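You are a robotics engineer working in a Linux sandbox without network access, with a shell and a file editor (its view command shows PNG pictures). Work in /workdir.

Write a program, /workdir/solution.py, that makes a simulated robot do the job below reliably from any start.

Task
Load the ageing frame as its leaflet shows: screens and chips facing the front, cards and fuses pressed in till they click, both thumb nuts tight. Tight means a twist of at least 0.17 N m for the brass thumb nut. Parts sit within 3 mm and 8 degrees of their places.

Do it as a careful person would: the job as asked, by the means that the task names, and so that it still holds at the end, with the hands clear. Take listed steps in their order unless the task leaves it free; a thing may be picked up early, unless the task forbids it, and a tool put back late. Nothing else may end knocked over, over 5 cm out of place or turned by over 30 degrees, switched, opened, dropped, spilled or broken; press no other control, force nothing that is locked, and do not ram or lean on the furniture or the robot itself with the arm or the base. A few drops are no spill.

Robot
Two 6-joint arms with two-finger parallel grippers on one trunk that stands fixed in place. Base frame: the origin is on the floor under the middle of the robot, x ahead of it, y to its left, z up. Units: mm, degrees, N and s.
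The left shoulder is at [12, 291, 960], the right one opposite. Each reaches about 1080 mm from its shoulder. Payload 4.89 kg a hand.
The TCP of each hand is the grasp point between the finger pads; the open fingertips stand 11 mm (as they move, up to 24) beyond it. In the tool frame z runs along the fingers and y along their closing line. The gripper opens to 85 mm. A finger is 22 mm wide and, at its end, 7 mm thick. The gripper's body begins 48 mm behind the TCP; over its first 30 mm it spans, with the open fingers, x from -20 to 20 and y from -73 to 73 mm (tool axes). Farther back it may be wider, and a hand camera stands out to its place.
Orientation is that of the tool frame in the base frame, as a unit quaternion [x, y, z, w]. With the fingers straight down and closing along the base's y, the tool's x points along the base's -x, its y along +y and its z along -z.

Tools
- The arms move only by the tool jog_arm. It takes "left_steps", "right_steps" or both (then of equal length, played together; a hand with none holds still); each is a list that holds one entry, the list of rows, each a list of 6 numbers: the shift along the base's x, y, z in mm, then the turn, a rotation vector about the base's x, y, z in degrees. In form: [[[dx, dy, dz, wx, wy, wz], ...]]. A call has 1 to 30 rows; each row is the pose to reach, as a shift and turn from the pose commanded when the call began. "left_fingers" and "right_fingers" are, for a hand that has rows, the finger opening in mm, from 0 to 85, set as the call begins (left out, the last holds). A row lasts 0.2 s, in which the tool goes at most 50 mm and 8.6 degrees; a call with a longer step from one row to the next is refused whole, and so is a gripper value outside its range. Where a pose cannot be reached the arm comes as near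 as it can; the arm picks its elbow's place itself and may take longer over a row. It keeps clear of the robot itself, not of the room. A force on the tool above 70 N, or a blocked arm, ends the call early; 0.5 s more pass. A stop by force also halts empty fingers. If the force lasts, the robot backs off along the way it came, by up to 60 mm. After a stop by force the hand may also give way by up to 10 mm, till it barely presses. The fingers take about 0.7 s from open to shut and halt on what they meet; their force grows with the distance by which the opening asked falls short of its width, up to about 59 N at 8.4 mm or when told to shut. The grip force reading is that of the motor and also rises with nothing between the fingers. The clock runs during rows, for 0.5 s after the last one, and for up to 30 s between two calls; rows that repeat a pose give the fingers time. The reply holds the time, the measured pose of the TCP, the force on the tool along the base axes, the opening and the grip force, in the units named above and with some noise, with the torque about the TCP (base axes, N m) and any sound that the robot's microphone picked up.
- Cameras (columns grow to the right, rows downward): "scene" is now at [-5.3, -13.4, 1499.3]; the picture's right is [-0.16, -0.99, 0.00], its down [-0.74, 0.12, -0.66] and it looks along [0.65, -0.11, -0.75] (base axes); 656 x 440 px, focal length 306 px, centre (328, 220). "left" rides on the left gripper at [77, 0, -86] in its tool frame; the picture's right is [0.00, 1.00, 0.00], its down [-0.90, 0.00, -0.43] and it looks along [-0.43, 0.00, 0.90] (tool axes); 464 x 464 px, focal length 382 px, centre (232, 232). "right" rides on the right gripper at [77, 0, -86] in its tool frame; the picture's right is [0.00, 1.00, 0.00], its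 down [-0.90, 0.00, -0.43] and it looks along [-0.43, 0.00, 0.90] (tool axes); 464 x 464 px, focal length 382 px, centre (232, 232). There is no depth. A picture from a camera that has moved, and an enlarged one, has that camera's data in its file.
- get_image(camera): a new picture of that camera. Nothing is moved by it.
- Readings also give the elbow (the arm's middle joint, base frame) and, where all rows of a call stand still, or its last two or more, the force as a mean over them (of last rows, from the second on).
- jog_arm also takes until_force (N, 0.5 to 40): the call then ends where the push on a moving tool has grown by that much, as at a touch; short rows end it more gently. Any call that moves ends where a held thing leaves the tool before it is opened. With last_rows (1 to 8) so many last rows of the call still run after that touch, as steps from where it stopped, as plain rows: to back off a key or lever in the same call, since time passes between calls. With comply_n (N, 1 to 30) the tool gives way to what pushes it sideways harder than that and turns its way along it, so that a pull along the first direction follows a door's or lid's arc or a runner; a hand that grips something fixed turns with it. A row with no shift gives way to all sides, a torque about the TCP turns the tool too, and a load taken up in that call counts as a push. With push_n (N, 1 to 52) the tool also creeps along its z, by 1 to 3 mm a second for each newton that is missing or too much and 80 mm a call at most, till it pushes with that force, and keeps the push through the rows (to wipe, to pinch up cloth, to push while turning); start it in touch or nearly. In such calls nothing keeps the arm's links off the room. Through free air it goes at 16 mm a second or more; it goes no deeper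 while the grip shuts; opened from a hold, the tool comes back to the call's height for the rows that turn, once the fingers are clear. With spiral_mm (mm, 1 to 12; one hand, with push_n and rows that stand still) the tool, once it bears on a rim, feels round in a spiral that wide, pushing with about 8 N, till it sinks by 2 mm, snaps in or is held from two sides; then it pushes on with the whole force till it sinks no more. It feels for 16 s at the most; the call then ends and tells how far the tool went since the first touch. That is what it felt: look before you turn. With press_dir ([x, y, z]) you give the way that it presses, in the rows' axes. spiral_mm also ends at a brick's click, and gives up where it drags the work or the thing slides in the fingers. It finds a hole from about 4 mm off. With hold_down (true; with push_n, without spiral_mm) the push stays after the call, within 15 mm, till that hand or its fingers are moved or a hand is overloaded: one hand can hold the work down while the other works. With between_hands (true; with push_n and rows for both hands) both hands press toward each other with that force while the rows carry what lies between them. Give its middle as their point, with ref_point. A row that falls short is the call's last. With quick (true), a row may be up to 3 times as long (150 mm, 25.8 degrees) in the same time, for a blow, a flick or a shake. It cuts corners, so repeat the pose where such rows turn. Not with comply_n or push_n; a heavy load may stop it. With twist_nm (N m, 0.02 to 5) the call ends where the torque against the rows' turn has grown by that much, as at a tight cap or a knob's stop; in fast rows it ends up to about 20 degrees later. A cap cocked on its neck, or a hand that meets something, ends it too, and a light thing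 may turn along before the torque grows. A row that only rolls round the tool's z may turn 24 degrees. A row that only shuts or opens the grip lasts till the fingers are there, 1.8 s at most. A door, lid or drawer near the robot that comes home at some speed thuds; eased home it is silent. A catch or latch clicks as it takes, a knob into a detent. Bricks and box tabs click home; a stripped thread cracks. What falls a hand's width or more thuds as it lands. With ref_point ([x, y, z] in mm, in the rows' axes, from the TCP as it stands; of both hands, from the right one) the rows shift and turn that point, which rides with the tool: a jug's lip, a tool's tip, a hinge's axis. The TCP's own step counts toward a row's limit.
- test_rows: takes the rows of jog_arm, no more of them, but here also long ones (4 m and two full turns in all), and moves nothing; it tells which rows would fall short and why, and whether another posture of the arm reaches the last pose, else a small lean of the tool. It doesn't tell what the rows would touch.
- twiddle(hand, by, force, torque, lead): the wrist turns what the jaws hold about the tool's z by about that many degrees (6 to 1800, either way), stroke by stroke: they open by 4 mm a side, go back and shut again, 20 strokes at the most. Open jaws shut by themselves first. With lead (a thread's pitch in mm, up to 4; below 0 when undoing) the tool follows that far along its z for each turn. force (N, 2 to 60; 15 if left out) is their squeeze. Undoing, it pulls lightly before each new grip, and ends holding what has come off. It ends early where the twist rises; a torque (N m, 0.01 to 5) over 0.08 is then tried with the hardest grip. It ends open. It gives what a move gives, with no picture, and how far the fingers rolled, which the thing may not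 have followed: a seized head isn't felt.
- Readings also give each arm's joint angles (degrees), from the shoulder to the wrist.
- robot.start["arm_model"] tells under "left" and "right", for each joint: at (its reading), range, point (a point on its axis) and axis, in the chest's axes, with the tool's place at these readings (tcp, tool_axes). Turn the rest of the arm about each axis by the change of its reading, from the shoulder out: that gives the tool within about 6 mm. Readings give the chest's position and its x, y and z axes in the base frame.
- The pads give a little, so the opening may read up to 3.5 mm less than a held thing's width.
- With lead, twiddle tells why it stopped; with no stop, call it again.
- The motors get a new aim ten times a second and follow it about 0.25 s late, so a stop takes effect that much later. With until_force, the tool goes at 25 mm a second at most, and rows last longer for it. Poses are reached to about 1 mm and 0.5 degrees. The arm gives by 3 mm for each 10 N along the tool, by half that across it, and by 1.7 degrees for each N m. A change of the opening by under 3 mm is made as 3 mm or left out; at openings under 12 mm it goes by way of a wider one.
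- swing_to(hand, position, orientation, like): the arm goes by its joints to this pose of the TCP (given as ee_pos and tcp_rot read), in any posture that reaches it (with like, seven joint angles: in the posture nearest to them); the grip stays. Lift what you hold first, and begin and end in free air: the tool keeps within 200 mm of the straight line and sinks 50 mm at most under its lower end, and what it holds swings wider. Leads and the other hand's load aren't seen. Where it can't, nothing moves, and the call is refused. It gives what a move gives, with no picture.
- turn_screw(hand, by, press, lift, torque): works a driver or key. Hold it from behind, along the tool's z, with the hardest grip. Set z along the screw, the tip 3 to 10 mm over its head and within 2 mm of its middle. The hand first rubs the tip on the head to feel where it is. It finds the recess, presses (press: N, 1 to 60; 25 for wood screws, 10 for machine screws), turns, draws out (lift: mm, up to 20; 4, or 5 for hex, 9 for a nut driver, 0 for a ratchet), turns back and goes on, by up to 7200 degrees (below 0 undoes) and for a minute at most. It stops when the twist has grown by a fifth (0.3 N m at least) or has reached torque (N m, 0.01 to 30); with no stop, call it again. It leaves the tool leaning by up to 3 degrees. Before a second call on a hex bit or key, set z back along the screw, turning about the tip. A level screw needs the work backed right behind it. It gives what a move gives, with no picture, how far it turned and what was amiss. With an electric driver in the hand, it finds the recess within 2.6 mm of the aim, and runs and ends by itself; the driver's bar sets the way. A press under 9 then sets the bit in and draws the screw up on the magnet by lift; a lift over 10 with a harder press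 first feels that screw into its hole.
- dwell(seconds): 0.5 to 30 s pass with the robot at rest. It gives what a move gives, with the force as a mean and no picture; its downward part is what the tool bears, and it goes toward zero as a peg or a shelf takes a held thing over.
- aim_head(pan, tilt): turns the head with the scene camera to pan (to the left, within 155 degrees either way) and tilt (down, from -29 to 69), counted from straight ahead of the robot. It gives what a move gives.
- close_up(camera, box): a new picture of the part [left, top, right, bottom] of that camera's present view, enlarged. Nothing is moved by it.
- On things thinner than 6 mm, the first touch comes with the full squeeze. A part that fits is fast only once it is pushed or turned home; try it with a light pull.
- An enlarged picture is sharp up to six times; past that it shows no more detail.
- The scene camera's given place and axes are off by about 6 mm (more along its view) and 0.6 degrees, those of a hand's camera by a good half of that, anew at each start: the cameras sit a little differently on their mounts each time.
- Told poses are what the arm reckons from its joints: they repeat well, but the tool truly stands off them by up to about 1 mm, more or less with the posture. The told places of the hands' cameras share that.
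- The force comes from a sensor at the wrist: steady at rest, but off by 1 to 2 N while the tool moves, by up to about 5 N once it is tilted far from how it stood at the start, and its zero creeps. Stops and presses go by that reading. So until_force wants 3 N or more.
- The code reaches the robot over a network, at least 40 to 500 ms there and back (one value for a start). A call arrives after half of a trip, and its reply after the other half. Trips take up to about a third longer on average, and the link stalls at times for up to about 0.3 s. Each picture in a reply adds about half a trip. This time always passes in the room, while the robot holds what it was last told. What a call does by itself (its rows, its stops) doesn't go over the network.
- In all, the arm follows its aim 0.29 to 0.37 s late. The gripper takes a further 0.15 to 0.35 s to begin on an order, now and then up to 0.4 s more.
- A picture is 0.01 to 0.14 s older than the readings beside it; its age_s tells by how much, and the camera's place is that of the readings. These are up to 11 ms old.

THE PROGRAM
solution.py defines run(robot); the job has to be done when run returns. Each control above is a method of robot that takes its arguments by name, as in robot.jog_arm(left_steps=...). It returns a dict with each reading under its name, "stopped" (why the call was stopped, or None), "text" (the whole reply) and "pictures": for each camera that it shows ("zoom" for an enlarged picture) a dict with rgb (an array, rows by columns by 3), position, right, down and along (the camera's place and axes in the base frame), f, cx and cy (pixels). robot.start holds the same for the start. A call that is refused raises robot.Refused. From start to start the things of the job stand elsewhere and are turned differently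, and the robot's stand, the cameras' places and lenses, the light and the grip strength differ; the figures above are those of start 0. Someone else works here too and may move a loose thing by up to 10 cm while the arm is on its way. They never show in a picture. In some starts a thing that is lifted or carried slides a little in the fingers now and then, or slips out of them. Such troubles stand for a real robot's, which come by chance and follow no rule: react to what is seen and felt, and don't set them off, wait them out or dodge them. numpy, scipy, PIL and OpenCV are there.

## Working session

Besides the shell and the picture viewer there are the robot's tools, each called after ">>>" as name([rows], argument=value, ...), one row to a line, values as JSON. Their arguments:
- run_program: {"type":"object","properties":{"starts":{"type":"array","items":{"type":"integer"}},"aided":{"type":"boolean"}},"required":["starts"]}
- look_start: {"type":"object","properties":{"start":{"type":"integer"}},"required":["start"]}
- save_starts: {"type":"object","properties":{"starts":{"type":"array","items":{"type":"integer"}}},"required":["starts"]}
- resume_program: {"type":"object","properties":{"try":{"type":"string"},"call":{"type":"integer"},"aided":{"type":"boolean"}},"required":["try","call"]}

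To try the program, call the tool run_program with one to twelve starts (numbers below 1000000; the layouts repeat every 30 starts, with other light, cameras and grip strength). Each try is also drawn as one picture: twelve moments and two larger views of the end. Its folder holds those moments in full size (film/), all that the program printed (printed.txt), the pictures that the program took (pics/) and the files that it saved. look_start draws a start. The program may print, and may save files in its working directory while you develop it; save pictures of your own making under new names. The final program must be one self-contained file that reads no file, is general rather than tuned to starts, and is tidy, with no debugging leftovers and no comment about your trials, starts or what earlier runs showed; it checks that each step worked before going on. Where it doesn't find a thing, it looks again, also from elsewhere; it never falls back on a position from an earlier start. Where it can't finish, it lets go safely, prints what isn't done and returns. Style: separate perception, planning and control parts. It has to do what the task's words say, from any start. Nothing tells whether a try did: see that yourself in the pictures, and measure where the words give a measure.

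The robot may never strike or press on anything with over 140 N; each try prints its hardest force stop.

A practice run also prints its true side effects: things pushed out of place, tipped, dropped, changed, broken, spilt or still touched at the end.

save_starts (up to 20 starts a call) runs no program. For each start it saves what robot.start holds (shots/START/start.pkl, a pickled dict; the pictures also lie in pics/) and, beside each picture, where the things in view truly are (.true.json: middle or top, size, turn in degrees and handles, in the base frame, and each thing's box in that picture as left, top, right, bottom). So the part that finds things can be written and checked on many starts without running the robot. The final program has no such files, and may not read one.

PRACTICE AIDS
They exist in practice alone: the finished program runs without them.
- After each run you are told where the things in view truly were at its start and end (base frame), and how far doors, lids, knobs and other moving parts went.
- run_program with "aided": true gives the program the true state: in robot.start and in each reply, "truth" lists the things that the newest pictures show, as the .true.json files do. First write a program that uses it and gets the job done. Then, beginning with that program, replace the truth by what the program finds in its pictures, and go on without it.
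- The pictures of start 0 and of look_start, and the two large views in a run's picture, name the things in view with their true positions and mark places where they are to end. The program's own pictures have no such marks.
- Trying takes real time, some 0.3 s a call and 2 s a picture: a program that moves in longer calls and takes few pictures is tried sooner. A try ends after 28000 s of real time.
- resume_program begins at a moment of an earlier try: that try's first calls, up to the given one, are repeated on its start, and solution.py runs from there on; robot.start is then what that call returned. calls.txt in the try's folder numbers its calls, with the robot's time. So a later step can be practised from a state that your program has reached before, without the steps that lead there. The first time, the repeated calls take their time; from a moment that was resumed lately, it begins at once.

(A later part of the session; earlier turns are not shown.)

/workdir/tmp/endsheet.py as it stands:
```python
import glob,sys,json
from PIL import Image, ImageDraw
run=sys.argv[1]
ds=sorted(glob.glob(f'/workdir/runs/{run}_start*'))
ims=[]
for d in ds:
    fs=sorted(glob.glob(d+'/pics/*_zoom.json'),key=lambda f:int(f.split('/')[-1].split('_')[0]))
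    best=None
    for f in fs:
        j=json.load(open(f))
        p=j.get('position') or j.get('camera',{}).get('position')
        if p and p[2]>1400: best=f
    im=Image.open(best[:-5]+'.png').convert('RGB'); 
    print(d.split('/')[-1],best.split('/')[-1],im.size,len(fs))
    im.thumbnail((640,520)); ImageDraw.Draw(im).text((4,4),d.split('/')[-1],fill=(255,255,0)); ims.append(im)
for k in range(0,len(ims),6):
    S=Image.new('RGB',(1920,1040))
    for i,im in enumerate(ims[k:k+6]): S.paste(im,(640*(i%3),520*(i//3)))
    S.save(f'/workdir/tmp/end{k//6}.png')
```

>>> run_program(starts=[1598,1621,1652,1683,1714,1746,1780,1815,1851,1887,1916,1943])

```text
start 1598: the program ran to its end; ended at 2450 s after 895 calls; force stops 0; side effects: none; picture: runs/071_start1598/film.png
truly, at the start (base frame, mm): brown module cradle middle [572.0, 109.0, 766.0], turned -36.0 degrees; burn-in display middle [458.0, -14.0, 774.0], turned -45.0 degrees; brown module cradle middle [592.0, 165.0, 766.0], turned -51.0 degrees; burn-in display middle [482.0, 10.0, 774.0], turned -45.0 degrees; brown module cradle middle [643.0, 199.0, 766.0], turned -50.0 degrees; burn-in display middle [506.0, 34.0, 774.0], turned -45.0 degrees; brown module cradle middle [732.0, 299.0, 766.0], turned 102.0 degrees; burn-in display middle [530.0, 58.0, 774.0], turned -45.0 degrees; red clamp bar middle [810.0, 15.0, 744.0], turned -42.0 degrees; purple blade fuse middle [763.0, -319.0, 755.0], turned -45.0 degrees; green driver card middle [883.0, -217.0, 766.0], turned -45.0 degrees; purple blade fuse middle [851.0, -337.0, 743.0], turned 168.0 degrees; green driver card middle [907.0, -193.0, 766.0], turned -45.0 degrees; purple blade fuse middle [811.0, -271.0, 755.0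], turned -45.0 degrees; green driver card middle [955.0, -145.0, 766.0], turned -45.0 degrees; purple blade fuse middle [835.0, -247.0, 755.0], turned -45.0 degrees
truly, at the end (base frame, mm): brown module cradle middle [719.0, -176.0, 794.0], turned -45.0 degrees; burn-in display middle [753.0, -142.0, 804.0], turned -45.0 degrees; brown module cradle middle [657.0, -46.0, 794.0], turned -45.0 degrees; burn-in display middle [720.0, -177.0, 804.0], turned -45.0 degrees; brown module cradle middle [753.0, -142.0, 794.0], turned -45.0 degrees; burn-in display middle [623.0, -80.0, 804.0], turned -45.0 degrees; brown module cradle middle [623.0, -80.0, 794.0], turned -45.0 degrees; burn-in display middle [657.0, -46.0, 804.0], turned -45.0 degrees; red clamp bar middle [764.0, -34.0, 817.0], turned 135.0 degrees; purple blade fuse middle [807.0, -134.0, 779.0], turned 135.0 degrees; green driver card middle [773.0, -43.0, 790.0], turned -45.0 degrees; purple blade fuse middle [776.0, -103.0, 779.0], turned 135.0 degrees; green driver card middle [742.0, -12.0, 790.0], turned -45.0 degrees; purple blade fuse middle [714.0, -41.0, 779.0], turned -45.0 degrees; green driver card middle [804.0, -74.0, 790.0], turned -46.0 degrees; purple blade fuse middle [745.0, -72.0, 779.0], turned -45.0 degrees
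fuse 1: it slipped out of the fingers
fuse 2: it slipped out of the fingers
fuse 2: it doesn't sit right
fuse 2: it doesn't sit right
fuse 2: it doesn't sit right
fuse 2: it doesn't lie as it was last seen
clamp bar: the fingers didn't get hold of it
thumb nut 2: it slipped out of the fingers
display 4: it slipped out of the fingers
display 4: the fingers didn't get hold of it
The frame is loaded.

start 1621: the program ran to its end; ended at 1418 s after 553 calls; force stops 0; side effects: none; picture: runs/071_start1621/film.png
truly, at the start (base frame, mm): brown module cradle middle [606.0, 68.0, 766.0], turned -33.0 degrees; burn-in display middle [458.0, -85.0, 774.0], turned -45.0 degrees; brown module cradle middle [706.0, 232.0, 766.0], turned 130.0 degrees; burn-in display middle [482.0, -61.0, 774.0], turned -45.0 degrees; brown module cradle middle [649.0, 107.0, 766.0], turned -47.0 degrees; burn-in display middle [506.0, -37.0, 774.0], turned -45.0 degrees; brown module cradle middle [714.0, 103.0, 766.0], turned -47.0 degrees; burn-in display middle [530.0, -13.0, 774.0], turned -45.0 degrees; red clamp bar middle [811.0, -60.0, 744.0], turned -46.0 degrees; purple blade fuse middle [763.0, -390.0, 755.0], turned -45.0 degrees; green driver card middle [883.0, -288.0, 766.0], turned -45.0 degrees; purple blade fuse middle [815.0, -365.0, 745.0], turned -118.0 degrees; green driver card middle [907.0, -264.0, 766.0], turned -45.0 degrees; purple blade fuse middle [811.0, -342.0, 755.0], turned -45.0 degrees; green driver card middle [955.0, -216.0, 766.0], turned -45.0 degrees; purple blade fuse middle [835.0, -318.0, 755.0], turned -45.0 degrees
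truly, at the end (base frame, mm): brown module cradle middle [753.0, -212.0, 794.0], turned -45.0 degrees; burn-in display middle [753.0, -213.0, 804.0], turned -45.0 degrees; brown module cradle middle [719.0, -246.0, 794.0], turned -45.0 degrees; burn-in display middle [657.0, -116.0, 804.0], turned -45.0 degrees; brown module cradle middle [657.0, -116.0, 794.0], turned -45.0 degrees; burn-in display middle [719.0, -247.0, 804.0], turned -45.0 degrees; brown module cradle middle [623.0, -150.0, 794.0], turned -45.0 degrees; burn-in display middle [623.0, -151.0, 804.0], turned -45.0 degrees; red clamp bar middle [765.0, -106.0, 817.0], turned -45.0 degrees; purple blade fuse middle [713.0, -111.0, 779.0], turned -45.0 degrees; green driver card middle [742.0, -83.0, 790.0], turned -45.0 degrees; purple blade fuse middle [807.0, -205.0, 779.0], turned 135.0 degrees; green driver card middle [773.0, -114.0, 790.0], turned -45.0 degrees; purple blade fuse middle [745.0, -142.0, 779.0], turned -45.0 degrees; green driver card middle [804.0, -145.0, 790.0], turned -45.0 degrees; purple blade fuse middle [776.0, -173.0, 779.0], turned -45.0 degrees
The frame is loaded.

start 1652: the program ran to its end; ended at 1458 s after 566 calls; force stops 0; side effects: none; picture: runs/071_start1652/film.png
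truly, at the start (base frame, mm): brown module cradle middle [591.0, 9.0, 766.0], turned -37.0 degrees; burn-in display middle [493.0, -120.0, 774.0], turned -45.0 degrees; brown module cradle middle [635.0, 43.0, 766.0], turned -45.0 degrees; burn-in display middle [518.0, -96.0, 774.0], turned -45.0 degrees; brown module cradle middle [713.0, 80.0, 766.0], turned 141.0 degrees; burn-in display middle [542.0, -72.0, 774.0], turned -45.0 degrees; brown module cradle middle [747.0, 198.0, 766.0], turned 179.0 degrees; burn-in display middle [566.0, -48.0, 774.0], turned -45.0 degrees; red clamp bar middle [860.0, -97.0, 744.0], turned -41.0 degrees; purple blade fuse middle [803.0, -448.0, 745.0], turned 166.0 degrees; green driver card middle [918.0, -323.0, 766.0], turned -45.0 degrees; purple blade fuse middle [822.0, -401.0, 755.0], turned -45.0 degrees; green driver card middle [942.0, -299.0, 766.0], turned -45.0 degrees; purple blade fuse middle [846.0, -377.0, 755.0], turned -45.0 degrees; green driver card middle [991.0, -251.0, 766.0], turned -45.0 degrees; purple blade fuse middle [870.0, -353.0, 755.0], turned -45.0 degrees
truly, at the end (base frame, mm): brown module cradle middle [754.0, -282.0, 794.0], turned -45.0 degrees; burn-in display middle [789.0, -248.0, 804.0], turned -45.0 degrees; brown module cradle middle [788.0, -248.0, 794.0], turned -45.0 degrees; burn-in display middle [693.0, -152.0, 804.0], turned -45.0 degrees; brown module cradle middle [692.0, -151.0, 794.0], turned -45.0 degrees; burn-in display middle [755.0, -282.0, 804.0], turned -45.0 degrees; brown module cradle middle [658.0, -186.0, 794.0], turned -45.0 degrees; burn-in display middle [658.0, -186.0, 804.0], turned -45.0 degrees; red clamp bar middle [800.0, -141.0, 817.0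], turned -45.0 degrees; purple blade fuse middle [842.0, -240.0, 779.0], turned 135.0 degrees; green driver card middle [777.0, -118.0, 790.0], turned -45.0 degrees; purple blade fuse middle [749.0, -147.0, 779.0], turned -45.0 degrees; green driver card middle [808.0, -149.0, 790.0], turned -45.0 degrees; purple blade fuse middle [780.0, -178.0, 779.0], turned -45.0 degrees; green driver card middle [839.0, -180.0, 790.0], turned -45.0 degrees; purple blade fuse middle [811.0, -209.0, 779.0], turned -45.0 degrees
The frame is loaded.

start 1683: the program ran to its end; ended at 2199 s after 798 calls; force stops 0; side effects: none; picture: runs/071_start1683/film.png
truly, at the start (base frame, mm): brown module cradle middle [531.0, 3.0, 766.0], turned 134.0 degrees; burn-in display middle [423.0, -120.0, 774.0], turned -45.0 degrees; brown module cradle middle [576.0, 42.0, 766.0], turned 138.0 degrees; burn-in display middle [447.0, -96.0, 774.0], turned -45.0 degrees; brown module cradle middle [395.0, -37.0, 766.0], turned 36.0 degrees; burn-in display middle [471.0, -72.0, 774.0], turned -45.0 degrees; brown module cradle middle [610.0, 126.0, 766.0], turned -58.0 degrees; burn-in display middle [495.0, -48.0, 774.0], turned -45.0 degrees; red clamp bar middle [773.0, -39.0, 744.0], turned 139.0 degrees; purple blade fuse middle [728.0, -425.0, 755.0], turned -45.0 degrees; green driver card middle [848.0, -323.0, 766.0], turned -45.0 degrees; purple blade fuse middle [784.0, -460.0, 743.0], turned 64.0 degrees; green driver card middle [872.0, -299.0, 766.0], turned -45.0 degrees; purple blade fuse middle [781.0, -402.0, 745.0], turned 169.0 degrees; green driver card middle [920.0, -251.0, 766.0], turned -45.0 degrees; purple blade fuse middle [800.0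, -353.0, 755.0], turned -45.0 degrees
truly, at the end (base frame, mm): brown module cradle middle [683.0, -282.0, 794.0], turned -45.0 degrees; burn-in display middle [718.0, -249.0, 804.0], turned -45.0 degrees; brown module cradle middle [621.0, -152.0, 794.0], turned -45.0 degrees; burn-in display middle [622.0, -152.0, 804.0], turned -45.0 degrees; brown module cradle middle [587.0, -186.0, 794.0], turned -45.0 degrees; burn-in display middle [684.0, -283.0, 804.0], turned -45.0 degrees; brown module cradle middle [717.0, -248.0, 794.0], turned -45.0 degrees; burn-in display middle [588.0, -186.0, 804.0], turned -45.0 degrees; red clamp bar middle [730.0, -140.0, 817.0], turned -45.0 degrees; purple blade fuse middle [678.0, -147.0, 779.0], turned -45.0 degrees; green driver card middle [706.0, -118.0, 790.0], turned -45.0 degrees; purple blade fuse middle [740.0, -209.0, 779.0], turned 135.0 degrees; green driver card middle [800.0, -212.0, 790.0], turned -45.0 degrees; purple blade fuse middle [772.0, -240.0, 779.0], turned -45.0 degrees; green driver card middle [737.0, -149.0, 790.0], turned -45.0 degrees; purple blade fuse middle [709.0, -178.0, 779.0], turned -45.0 degrees
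fuse 4: the fingers didn't get hold of it
clamp bar: the fingers didn't get hold of it
clamp bar: it didn't go in
The frame is loaded.

start 1714: the program ran to its end; ended at 1485 s after 553 calls; force stops 0; side effects: none; picture: runs/071_start1714/film.png
truly, at the start (base frame, mm): brown module cradle middle [370.0, 8.0, 766.0], turned -133.0 degrees; burn-in display middle [352.0, -120.0, 774.0], turned -45.0 degrees; brown module cradle middle [509.0, 42.0, 766.0], turned -29.0 degrees; burn-in display middle [376.0, -96.0, 774.0], turned -45.0 degrees; brown module cradle middle [632.0, -46.0, 766.0], turned -47.0 degrees; burn-in display middle [400.0, -72.0, 774.0], turned -45.0 degrees; brown module cradle middle [562.0, 156.0, 766.0], turned -2.0 degrees; burn-in display middle [424.0, -48.0, 774.0], turned -45.0 degrees; red clamp bar middle [739.0, -75.0, 744.0], turned -45.0 degrees; purple blade fuse middle [634.0, -437.0, 744.0], turned 125.0 degrees; green driver card middle [777.0, -323.0, 766.0], turned -45.0 degrees; purple blade fuse middle [681.0, -401.0, 755.0], turned -45.0 degrees; green driver card middle [801.0, -299.0, 766.0], turned -45.0 degrees; purple blade fuse middle [705.0, -377.0, 755.0], turned -45.0 degrees; green driver card middle [849.0, -251.0, 766.0], turned -45.0 degrees; purple blade fuse middle [729.0, -353.0, 755.0], turned -45.0 degrees
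truly, at the end (base frame, mm): brown module cradle middle [613.0, -282.0, 794.0], turned -45.0 degrees; burn-in display middle [647.0, -248.0, 804.0], turned -45.0 degrees; brown module cradle middle [551.0, -152.0, 794.0], turned -45.0 degrees; burn-in display middle [551.0, -153.0, 804.0], turned -45.0 degrees; brown module cradle middle [517.0, -186.0, 794.0], turned -45.0 degrees; burn-in display middle [613.0, -282.0, 804.0], turned -45.0 degrees; brown module cradle middle [647.0, -248.0, 794.0], turned -45.0 degrees; burn-in display middle [517.0, -186.0, 804.0], turned -45.0 degrees; red clamp bar middle [659.0, -141.0, 817.0], turned -45.0 degrees; purple blade fuse middle [701.0, -240.0, 779.0], turned 135.0 degrees; green driver card middle [698.0, -180.0, 790.0], turned -45.0 degrees; purple blade fuse middle [608.0, -147.0, 779.0], turned -45.0 degrees; green driver card middle [636.0, -118.0, 790.0], turned -45.0 degrees; purple blade fuse middle [639.0, -178.0, 779.0], turned -45.0 degrees; green driver card middle [667.0, -149.0, 790.0], turned -45.0 degrees; purple blade fuse middle [670.0, -209.0, 779.0], turned -45.0 degrees
fuse 4: it slipped out of the fingers
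The frame is loaded.

start 1746: the program ran to its end; ended at 1485 s after 532 calls; force stops 0; side effects: none; picture: runs/071_start1746/film.png
truly, at the start (base frame, mm): brown module cradle middle [518.0, 24.0, 766.0], turned -45.0 degrees; burn-in display middle [387.0, -85.0, 774.0], turned -45.0 degrees; brown module cradle middle [520.0, 86.0, 766.0], turned -49.0 degrees; burn-in display middle [411.0, -61.0, 774.0], turned -45.0 degrees; brown module cradle middle [570.0, 113.0, 766.0], turned -51.0 degrees; burn-in display middle [435.0, -37.0, 774.0], turned -45.0 degrees; brown module cradle middle [645.0, 258.0, 766.0], turned -146.0 degrees; burn-in display middle [460.0, -13.0, 774.0], turned -45.0 degrees; red clamp bar middle [736.0, -41.0, 744.0], turned -42.0 degrees; purple blade fuse middle [729.0, -428.0, 743.0], turned 77.0 degrees; green driver card middle [812.0, -288.0, 766.0], turned -45.0 degrees; purple blade fuse middle [716.0, -366.0, 755.0], turned -45.0 degrees; green driver card middle [836.0, -264.0, 766.0], turned -45.0 degrees; purple blade fuse middle [740.0, -342.0, 755.0], turned -45.0 degrees; green driver card middle [884.0, -216.0, 766.0], turned -45.0 degrees; purple blade fuse middle [764.0, -318.0, 755.0], turned -45.0 degrees
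truly, at the end (base frame, mm): brown module cradle middle [586.0, -117.0, 794.0], turned -45.0 degrees; burn-in display middle [682.0, -213.0, 804.0], turned -45.0 degrees; brown module cradle middle [682.0, -213.0, 794.0], turned -45.0 degrees; burn-in display middle [586.0, -117.0, 804.0], turned -45.0 degrees; brown module cradle middle [648.0, -247.0, 794.0], turned -45.0 degrees; burn-in display middle [648.0, -247.0, 804.0], turned -45.0 degrees; brown module cradle middle [552.0, -151.0, 794.0], turned -45.0 degrees; burn-in display middle [552.0, -151.0, 804.0], turned -45.0 degrees; red clamp bar middle [693.0, -105.0, 817.0], turned -45.0 degrees; purple blade fuse middle [736.0, -205.0, 780.0], turned 135.0 degrees; green driver card middle [733.0, -145.0, 790.0], turned -45.0 degrees; purple blade fuse middle [643.0, -111.0, 779.0], turned -45.0 degrees; green driver card middle [764.0, -176.0, 790.0], turned -45.0 degrees; purple blade fuse middle [674.0, -143.0, 779.0], turned -45.0 degrees; green driver card middle [702.0, -114.0, 790.0], turned -45.0 degrees; purple blade fuse middle [705.0, -174.0, 779.0], turned -45.0 degrees
The frame is loaded.

start 1780: the program ran to its end; ended at 1553 s after 569 calls; force stops 0; side effects: none; picture: runs/071_start1780/film.png
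truly, at the start (base frame, mm): brown module cradle middle [506.0, 92.0, 766.0], turned -146.0 degrees; burn-in display middle [458.0, -85.0, 774.0], turned -45.0 degrees; brown module cradle middle [770.0, -33.0, 766.0], turned -37.0 degrees; burn-in display middle [482.0, -61.0, 774.0], turned -45.0 degrees; brown module cradle middle [647.0, 94.0, 766.0], turned -41.0 degrees; burn-in display middle [506.0, -37.0, 774.0], turned -45.0 degrees; brown module cradle middle [673.0, 151.0, 766.0], turned -36.0 degrees; burn-in display middle [530.0, -13.0, 774.0], turned -45.0 degrees; red clamp bar middle [841.0, -30.0, 744.0], turned -42.0 degrees; purple blade fuse middle [729.0, -367.0, 743.0], turned 53.0 degrees; green driver card middle [883.0, -288.0, 766.0], turned -45.0 degrees; purple blade fuse middle [762.0, -368.0, 746.0], turned -138.0 degrees; green driver card middle [907.0, -264.0, 766.0], turned -45.0 degrees; purple blade fuse middle [811.0, -342.0, 755.0], turned -45.0 degrees; green driver card middle [955.0, -216.0, 766.0], turned -45.0 degrees; purple blade fuse middle [835.0, -318.0, 755.0], turned -45.0 degrees
truly, at the end (base frame, mm): brown module cradle middle [656.0, -117.0, 794.0], turned -45.0 degrees; burn-in display middle [752.0, -214.0, 804.0], turned -45.0 degrees; brown module cradle middle [622.0, -150.0, 794.0], turned -45.0 degrees; burn-in display middle [656.0, -117.0, 804.0], turned -45.0 degrees; brown module cradle middle [719.0, -247.0, 794.0], turned -45.0 degrees; burn-in display middle [719.0, -247.0, 804.0], turned -45.0 degrees; brown module cradle middle [753.0, -213.0, 794.0], turned -45.0 degrees; burn-in display middle [623.0, -151.0, 804.0], turned -45.0 degrees; red clamp bar middle [764.0, -105.0, 817.0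], turned -45.0 degrees; purple blade fuse middle [776.0, -174.0, 779.0], turned 135.0 degrees; green driver card middle [742.0, -83.0, 790.0], turned -45.0 degrees; purple blade fuse middle [807.0, -205.0, 779.0], turned 135.0 degrees; green driver card middle [773.0, -114.0, 790.0], turned -45.0 degrees; purple blade fuse middle [714.0, -111.0, 779.0], turned -45.0 degrees; green driver card middle [804.0, -145.0, 790.0], turned -45.0 degrees; purple blade fuse middle [745.0, -143.0, 779.0], turned -45.0 degrees
The frame is loaded.

start 1815: the program ran to its end; ended at 1468 s after 549 calls; force stops 0; side effects: none; picture: runs/071_start1815/film.png
truly, at the start (base frame, mm): brown module cradle middle [512.0, 31.0, 766.0], turned -44.0 degrees; burn-in display middle [387.0, -85.0, 774.0], turned -45.0 degrees; brown module cradle middle [530.0, 75.0, 766.0], turned -46.0 degrees; burn-in display middle [411.0, -61.0, 774.0], turned -45.0 degrees; brown module cradle middle [559.0, 135.0, 766.0], turned -42.0 degrees; burn-in display middle [435.0, -37.0, 774.0], turned -45.0 degrees; brown module cradle middle [653.0, 257.0, 766.0], turned 77.0 degrees; burn-in display middle [460.0, -13.0, 774.0], turned -45.0 degrees; red clamp bar middle [792.0, -45.0, 744.0], turned -48.0 degrees; purple blade fuse middle [692.0, -390.0, 755.0], turned -45.0 degrees; green driver card middle [812.0, -288.0, 766.0], turned -45.0 degrees; purple blade fuse middle [716.0, -366.0, 755.0], turned -45.0 degrees; green driver card middle [836.0, -264.0, 766.0], turned -45.0 degrees; purple blade fuse middle [732.0, -321.0, 745.0], turned -98.0 degrees; green driver card middle [884.0, -216.0, 766.0], turned -45.0 degrees; purple blade fuse middle [764.0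, -318.0, 755.0], turned -45.0 degrees
truly, at the end (base frame, mm): brown module cradle middle [552.0, -150.0, 794.0], turned -45.0 degrees; burn-in display middle [683.0, -213.0, 804.0], turned -45.0 degrees; brown module cradle middle [648.0, -246.0, 794.0], turned -45.0 degrees; burn-in display middle [587.0, -116.0, 804.0], turned -45.0 degrees; brown module cradle middle [586.0, -116.0, 794.0], turned -45.0 degrees; burn-in display middle [648.0, -247.0, 804.0], turned -45.0 degrees; brown module cradle middle [682.0, -213.0, 794.0], turned -45.0 degrees; burn-in display middle [552.0, -150.0, 804.0], turned -45.0 degrees; red clamp bar middle [694.0, -106.0, 817.0], turned -45.0 degrees; purple blade fuse middle [643.0, -111.0, 779.0], turned -45.0 degrees; green driver card middle [671.0, -83.0, 790.0], turned -45.0 degrees; purple blade fuse middle [674.0, -142.0, 779.0], turned -45.0 degrees; green driver card middle [702.0, -114.0, 790.0], turned -45.0 degrees; purple blade fuse middle [736.0, -205.0, 779.0], turned 135.0 degrees; green driver card middle [733.0, -145.0, 790.0], turned -45.0 degrees; purple blade fuse middle [705.0, -174.0, 779.0], turned -45.0 degrees
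The frame is loaded.

start 1851: the program ran to its end; ended at 1453 s after 561 calls; force stops 0; side effects: none; picture: runs/071_start1851/film.png
truly, at the start (base frame, mm): brown module cradle middle [638.0, 51.0, 766.0], turned -47.0 degrees; burn-in display middle [529.0, -85.0, 774.0], turned -45.0 degrees; brown module cradle middle [679.0, 82.0, 766.0], turned -46.0 degrees; burn-in display middle [553.0, -61.0, 774.0], turned -45.0 degrees; brown module cradle middle [720.0, 107.0, 766.0], turned -42.0 degrees; burn-in display middle [577.0, -37.0, 774.0], turned -45.0 degrees; brown module cradle middle [742.0, 146.0, 766.0], turned -47.0 degrees; burn-in display middle [601.0, -13.0, 774.0], turned -45.0 degrees; red clamp bar middle [896.0, -61.0, 744.0], turned -48.0 degrees; purple blade fuse middle [834.0, -390.0, 755.0], turned -45.0 degrees; green driver card middle [954.0, -288.0, 766.0], turned -45.0 degrees; purple blade fuse middle [858.0, -366.0, 755.0], turned -45.0 degrees; green driver card middle [978.0, -264.0, 766.0], turned -45.0 degrees; purple blade fuse middle [882.0, -342.0, 755.0], turned -45.0 degrees; green driver card middle [1026.0, -216.0, 766.0], turned -45.0 degrees; purple blade fuse middle [906.0, -318.0, 755.0], turned -45.0 degrees
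truly, at the end (base frame, mm): brown module cradle middle [790.0, -247.0, 794.0], turned -45.0 degrees; burn-in display middle [728.0, -117.0, 804.0], turned -45.0 degrees; brown module cradle middle [728.0, -116.0, 794.0], turned -45.0 degrees; burn-in display middle [791.0, -247.0, 804.0], turned -45.0 degrees; brown module cradle middle [823.0, -213.0, 794.0], turned -45.0 degrees; burn-in display middle [694.0, -151.0, 804.0], turned -45.0 degrees; brown module cradle middle [694.0, -150.0, 794.0], turned -45.0 degrees; burn-in display middle [824.0, -213.0, 804.0], turned -45.0 degrees; red clamp bar middle [835.0, -106.0, 817.0], turned -45.0 degrees; purple blade fuse middle [784.0, -111.0, 779.0], turned -45.0 degrees; green driver card middle [812.0, -83.0, 790.0], turned -45.0 degrees; purple blade fuse middle [816.0, -143.0, 779.0], turned -45.0 degrees; green driver card middle [844.0, -114.0, 790.0], turned -45.0 degrees; purple blade fuse middle [847.0, -174.0, 779.0], turned -45.0 degrees; green driver card middle [875.0, -145.0, 790.0], turned -45.0 degrees; purple blade fuse middle [878.0, -205.0, 779.0], turned -45.0 degrees
fuse 4: it slipped out of the fingers
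The frame is loaded.

start 1887: the program ran to its end; ended at 1482 s after 585 calls; force stops 0; side effects: none; picture: runs/071_start1887/film.png
truly, at the start (base frame, mm): brown module cradle middle [402.0, -22.0, 766.0], turned -47.0 degrees; burn-in display middle [317.0, -155.0, 774.0], turned -45.0 degrees; brown module cradle middle [464.0, -7.0, 766.0], turned -44.0 degrees; burn-in display middle [341.0, -131.0, 774.0], turned -45.0 degrees; brown module cradle middle [494.0, 35.0, 766.0], turned -51.0 degrees; burn-in display middle [365.0, -107.0, 774.0], turned -45.0 degrees; brown module cradle middle [542.0, 83.0, 766.0], turned -37.0 degrees; burn-in display middle [389.0, -83.0, 774.0], turned -45.0 degrees; red clamp bar middle [664.0, -131.0, 744.0], turned -43.0 degrees; purple blade fuse middle [622.0, -460.0, 755.0], turned -45.0 degrees; green driver card middle [742.0, -359.0, 766.0], turned -45.0 degrees; purple blade fuse middle [572.0, -417.0, 743.0], turned 94.0 degrees; green driver card middle [766.0, -335.0, 766.0], turned -45.0 degrees; purple blade fuse middle [670.0, -412.0, 755.0], turned -45.0 degrees; green driver card middle [814.0, -286.0, 766.0], turned -45.0 degrees; purple blade fuse middle [694.0, -388.0, 755.0], turned -45.0 degrees
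truly, at the end (base frame, mm): brown module cradle middle [481.0, -221.0, 794.0], turned -45.0 degrees; burn-in display middle [612.0, -284.0, 804.0], turned -45.0 degrees; brown module cradle middle [515.0, -187.0, 794.0], turned -45.0 degrees; burn-in display middle [516.0, -188.0, 804.0], turned -45.0 degrees; brown module cradle middle [578.0, -317.0, 794.0], turned -45.0 degrees; burn-in display middle [578.0, -318.0, 804.0], turned -45.0 degrees; brown module cradle middle [612.0, -283.0, 794.0], turned -45.0 degrees; burn-in display middle [482.0, -221.0, 804.0], turned -45.0 degrees; red clamp bar middle [622.0, -176.0, 817.0], turned -45.0 degrees; purple blade fuse middle [572.0, -182.0, 779.0], turned -45.0 degrees; green driver card middle [600.0, -153.0, 790.0], turned -45.0 degrees; purple blade fuse middle [666.0, -275.0, 779.0], turned 135.0 degrees; green driver card middle [694.0, -247.0, 790.0], turned -45.0 degrees; purple blade fuse middle [635.0, -244.0, 779.0], turned -45.0 degrees; green driver card middle [663.0, -216.0, 790.0], turned -45.0 degrees; blue pattern card middle [561.0, -114.0, 790.0], turned -45.0 degrees
cradle 4: the grip doesn't suit
The frame is loaded.

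start 1916: the program ran to its end; ended at 1630 s after 640 calls; force stops 0; side effects: none; picture: runs/071_start1916/film.png
truly, at the start (base frame, mm): brown module cradle middle [549.0, 50.0, 766.0], turned -62.0 degrees; burn-in display middle [458.0, -85.0, 774.0], turned -45.0 degrees; brown module cradle middle [595.0, 90.0, 766.0], turned -49.0 degrees; burn-in display middle [482.0, -61.0, 774.0], turned -45.0 degrees; brown module cradle middle [635.0, 126.0, 766.0], turned -42.0 degrees; burn-in display middle [506.0, -37.0, 774.0], turned -45.0 degrees; brown module cradle middle [684.0, 169.0, 766.0], turned -57.0 degrees; burn-in display middle [530.0, -13.0, 774.0], turned -45.0 degrees; red clamp bar middle [814.0, -70.0, 744.0], turned -45.0 degrees; purple blade fuse middle [830.0, -400.0, 743.0], turned 43.0 degrees; green driver card middle [883.0, -288.0, 766.0], turned -45.0 degrees; purple blade fuse middle [787.0, -366.0, 755.0], turned -45.0 degrees; green driver card middle [907.0, -264.0, 766.0], turned -45.0 degrees; purple blade fuse middle [811.0, -342.0, 755.0], turned -45.0 degrees; green driver card middle [955.0, -216.0, 766.0], turned -45.0 degrees; purple blade fuse middle [835.0, -318.0, 755.0], turned -45.0 degrees
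truly, at the end (base frame, mm): brown module cradle middle [622.0, -151.0, 794.0], turned -45.0 degrees; burn-in display middle [753.0, -213.0, 804.0], turned -45.0 degrees; brown module cradle middle [656.0, -117.0, 794.0], turned -45.0 degrees; burn-in display middle [657.0, -117.0, 804.0], turned -45.0 degrees; brown module cradle middle [753.0, -213.0, 794.0], turned -45.0 degrees; burn-in display middle [719.0, -247.0, 804.0], turned -45.0 degrees; brown module cradle middle [719.0, -247.0, 794.0], turned -45.0 degrees; burn-in display middle [624.0, -150.0, 804.0], turned -45.0 degrees; red clamp bar middle [763.0, -106.0, 817.0], turned -45.0 degrees; purple blade fuse middle [807.0, -205.0, 779.0], turned 135.0 degrees; green driver card middle [742.0, -83.0, 790.0], turned -45.0 degrees; purple blade fuse middle [714.0, -111.0, 779.0], turned -45.0 degrees; green driver card middle [773.0, -114.0, 790.0], turned -45.0 degrees; purple blade fuse middle [745.0, -143.0, 779.0], turned -45.0 degrees; green driver card middle [804.0, -145.0, 790.0], turned -45.0 degrees; purple blade fuse middle [776.0, -174.0, 779.0], turned -45.0 degrees
The frame is loaded.

start 1943: the program ran to its end; ended at 1602 s after 540 calls; force stops 0; side effects: none; picture: runs/071_start1943/film.png
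truly, at the start (base frame, mm): brown module cradle middle [469.0, 67.0, 766.0], turned 136.0 degrees; burn-in display middle [387.0, -85.0, 774.0], turned -45.0 degrees; brown module cradle middle [635.0, 129.0, 766.0], turned -41.0 degrees; burn-in display middle [411.0, -61.0, 774.0], turned -45.0 degrees; brown module cradle middle [543.0, 103.0, 766.0], turned 155.0 degrees; burn-in display middle [435.0, -37.0, 774.0], turned -45.0 degrees; brown module cradle middle [635.0, 230.0, 766.0], turned 99.0 degrees; burn-in display middle [460.0, -13.0, 774.0], turned -45.0 degrees; red clamp bar middle [852.0, -74.0, 744.0], turned -42.0 degrees; purple blade fuse middle [677.0, -400.0, 747.0], turned 130.0 degrees; green driver card middle [812.0, -288.0, 766.0], turned -45.0 degrees; purple blade fuse middle [716.0, -366.0, 755.0], turned -45.0 degrees; green driver card middle [836.0, -264.0, 766.0], turned -45.0 degrees; purple blade fuse middle [740.0, -342.0, 755.0], turned -45.0 degrees; green driver card middle [884.0, -216.0, 766.0], turned -45.0 degrees; purple blade fuse middle [764.0, -318.0, 755.0], turned -45.0 degrees
truly, at the end (base frame, mm): brown module cradle middle [648.0, -247.0, 794.0], turned -45.0 degrees; burn-in display middle [682.0, -213.0, 804.0], turned -45.0 degrees; brown module cradle middle [586.0, -117.0, 794.0], turned -45.0 degrees; burn-in display middle [586.0, -117.0, 804.0], turned -45.0 degrees; brown module cradle middle [552.0, -151.0, 794.0], turned -45.0 degrees; burn-in display middle [648.0, -247.0, 804.0], turned -45.0 degrees; brown module cradle middle [682.0, -213.0, 794.0], turned -45.0 degrees; burn-in display middle [552.0, -151.0, 804.0], turned -45.0 degrees; red clamp bar middle [693.0, -105.0, 817.0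], turned -45.0 degrees; purple blade fuse middle [736.0, -205.0, 779.0], turned 135.0 degrees; green driver card middle [671.0, -83.0, 790.0], turned -45.0 degrees; purple blade fuse middle [643.0, -111.0, 779.0], turned -45.0 degrees; green driver card middle [733.0, -145.0, 790.0], turned -45.0 degrees; purple blade fuse middle [674.0, -142.0, 779.0], turned -45.0 degrees; green driver card middle [764.0, -176.0, 790.0], turned -45.0 degrees; purple blade fuse middle [705.0, -173.0, 779.0], turned -45.0 degrees
The frame is loaded.
```

```bash
cd /workdir; python3 tmp/endsheet.py 071; md5sum solution.py
```

```text
071_start1598 963_zoom.json (656, 440) 190
071_start1621 609_zoom.json (656, 440) 109
071_start1652 623_zoom.json (656, 440) 110
071_start1683 864_zoom.json (656, 440) 176
071_start1714 612_zoom.json (656, 440) 113
071_start1746 591_zoom.json (656, 440) 105
071_start1780 626_zoom.json (656, 440) 118
071_start1815 605_zoom.json (656, 440) 105
071_start1851 617_zoom.json (656, 440) 114
071_start1887 640_zoom.json (656, 440) 106
071_start1916 700_zoom.json (656, 440) 116
071_start1943 600_zoom.json (656, 440) 103
af357de0ba41949d961f80913a72df14  solution.py
```

View /workdir/tmp/end0.png

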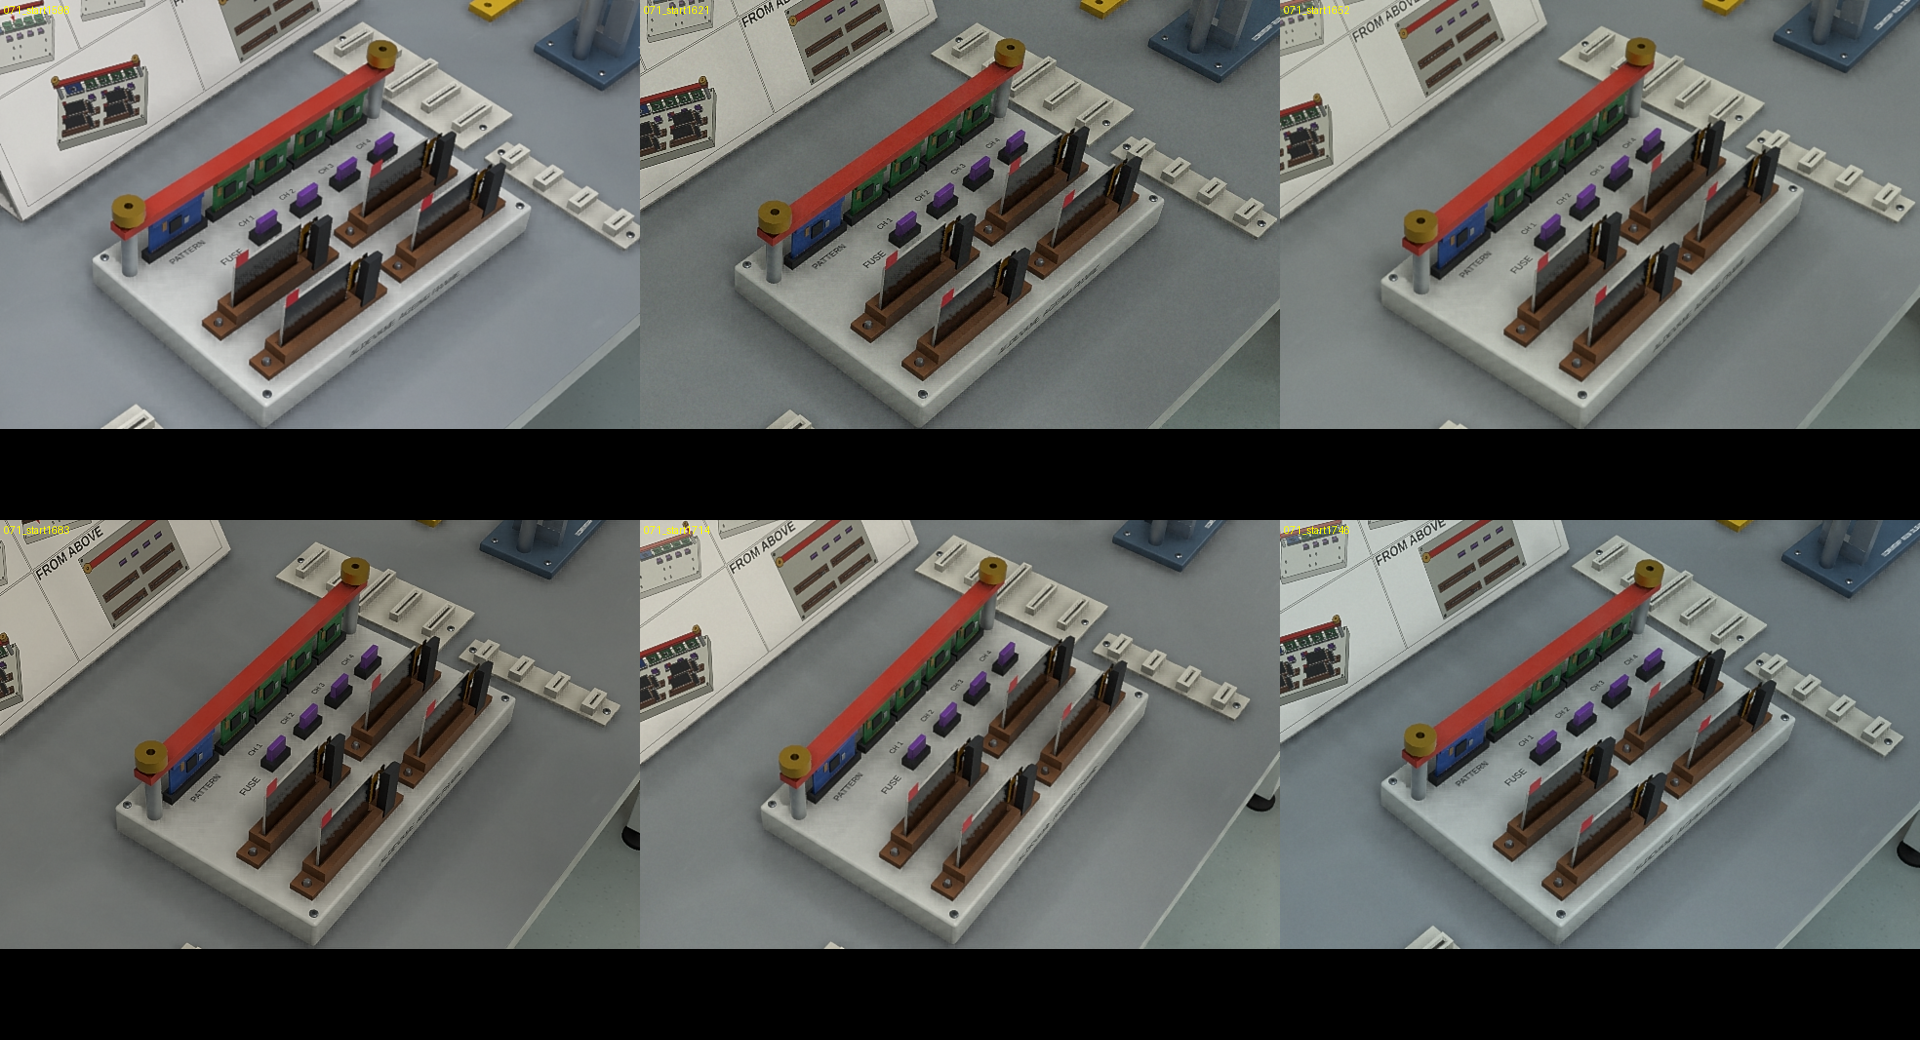

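View /workdir/tmp/end1.png

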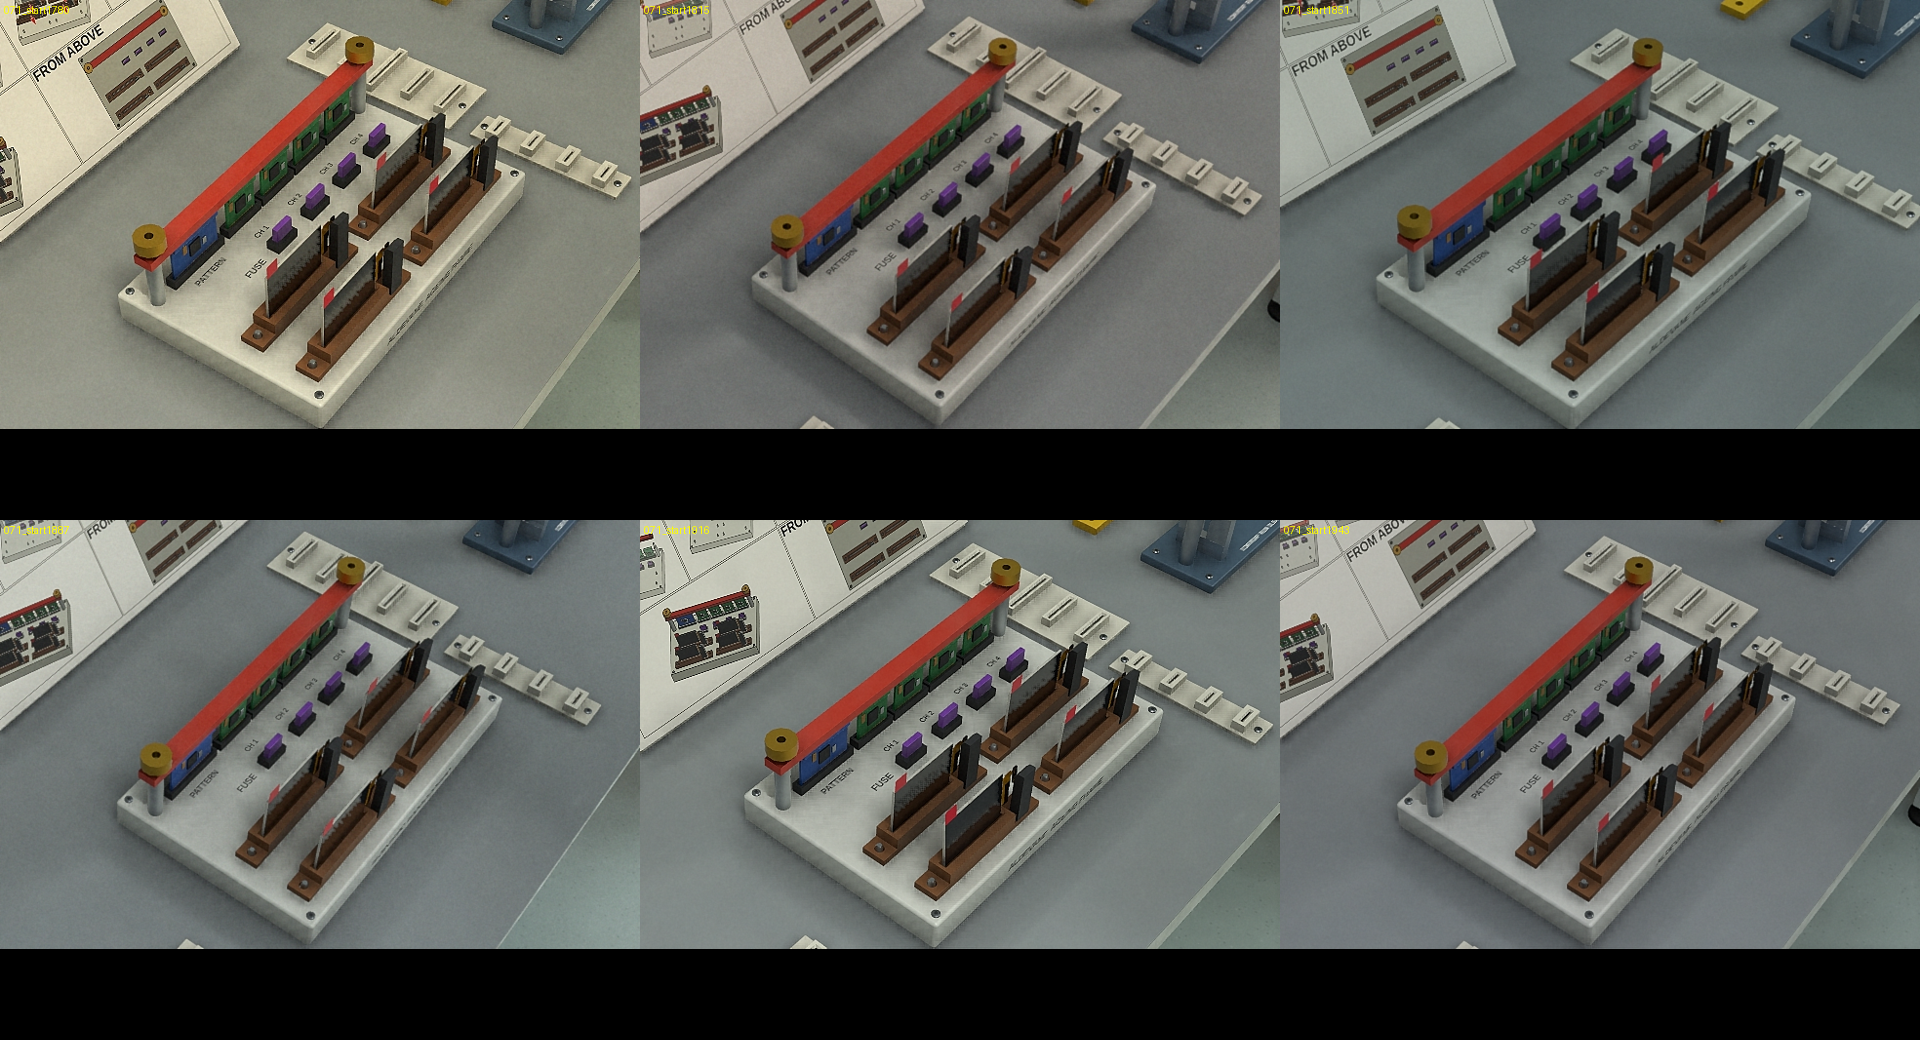

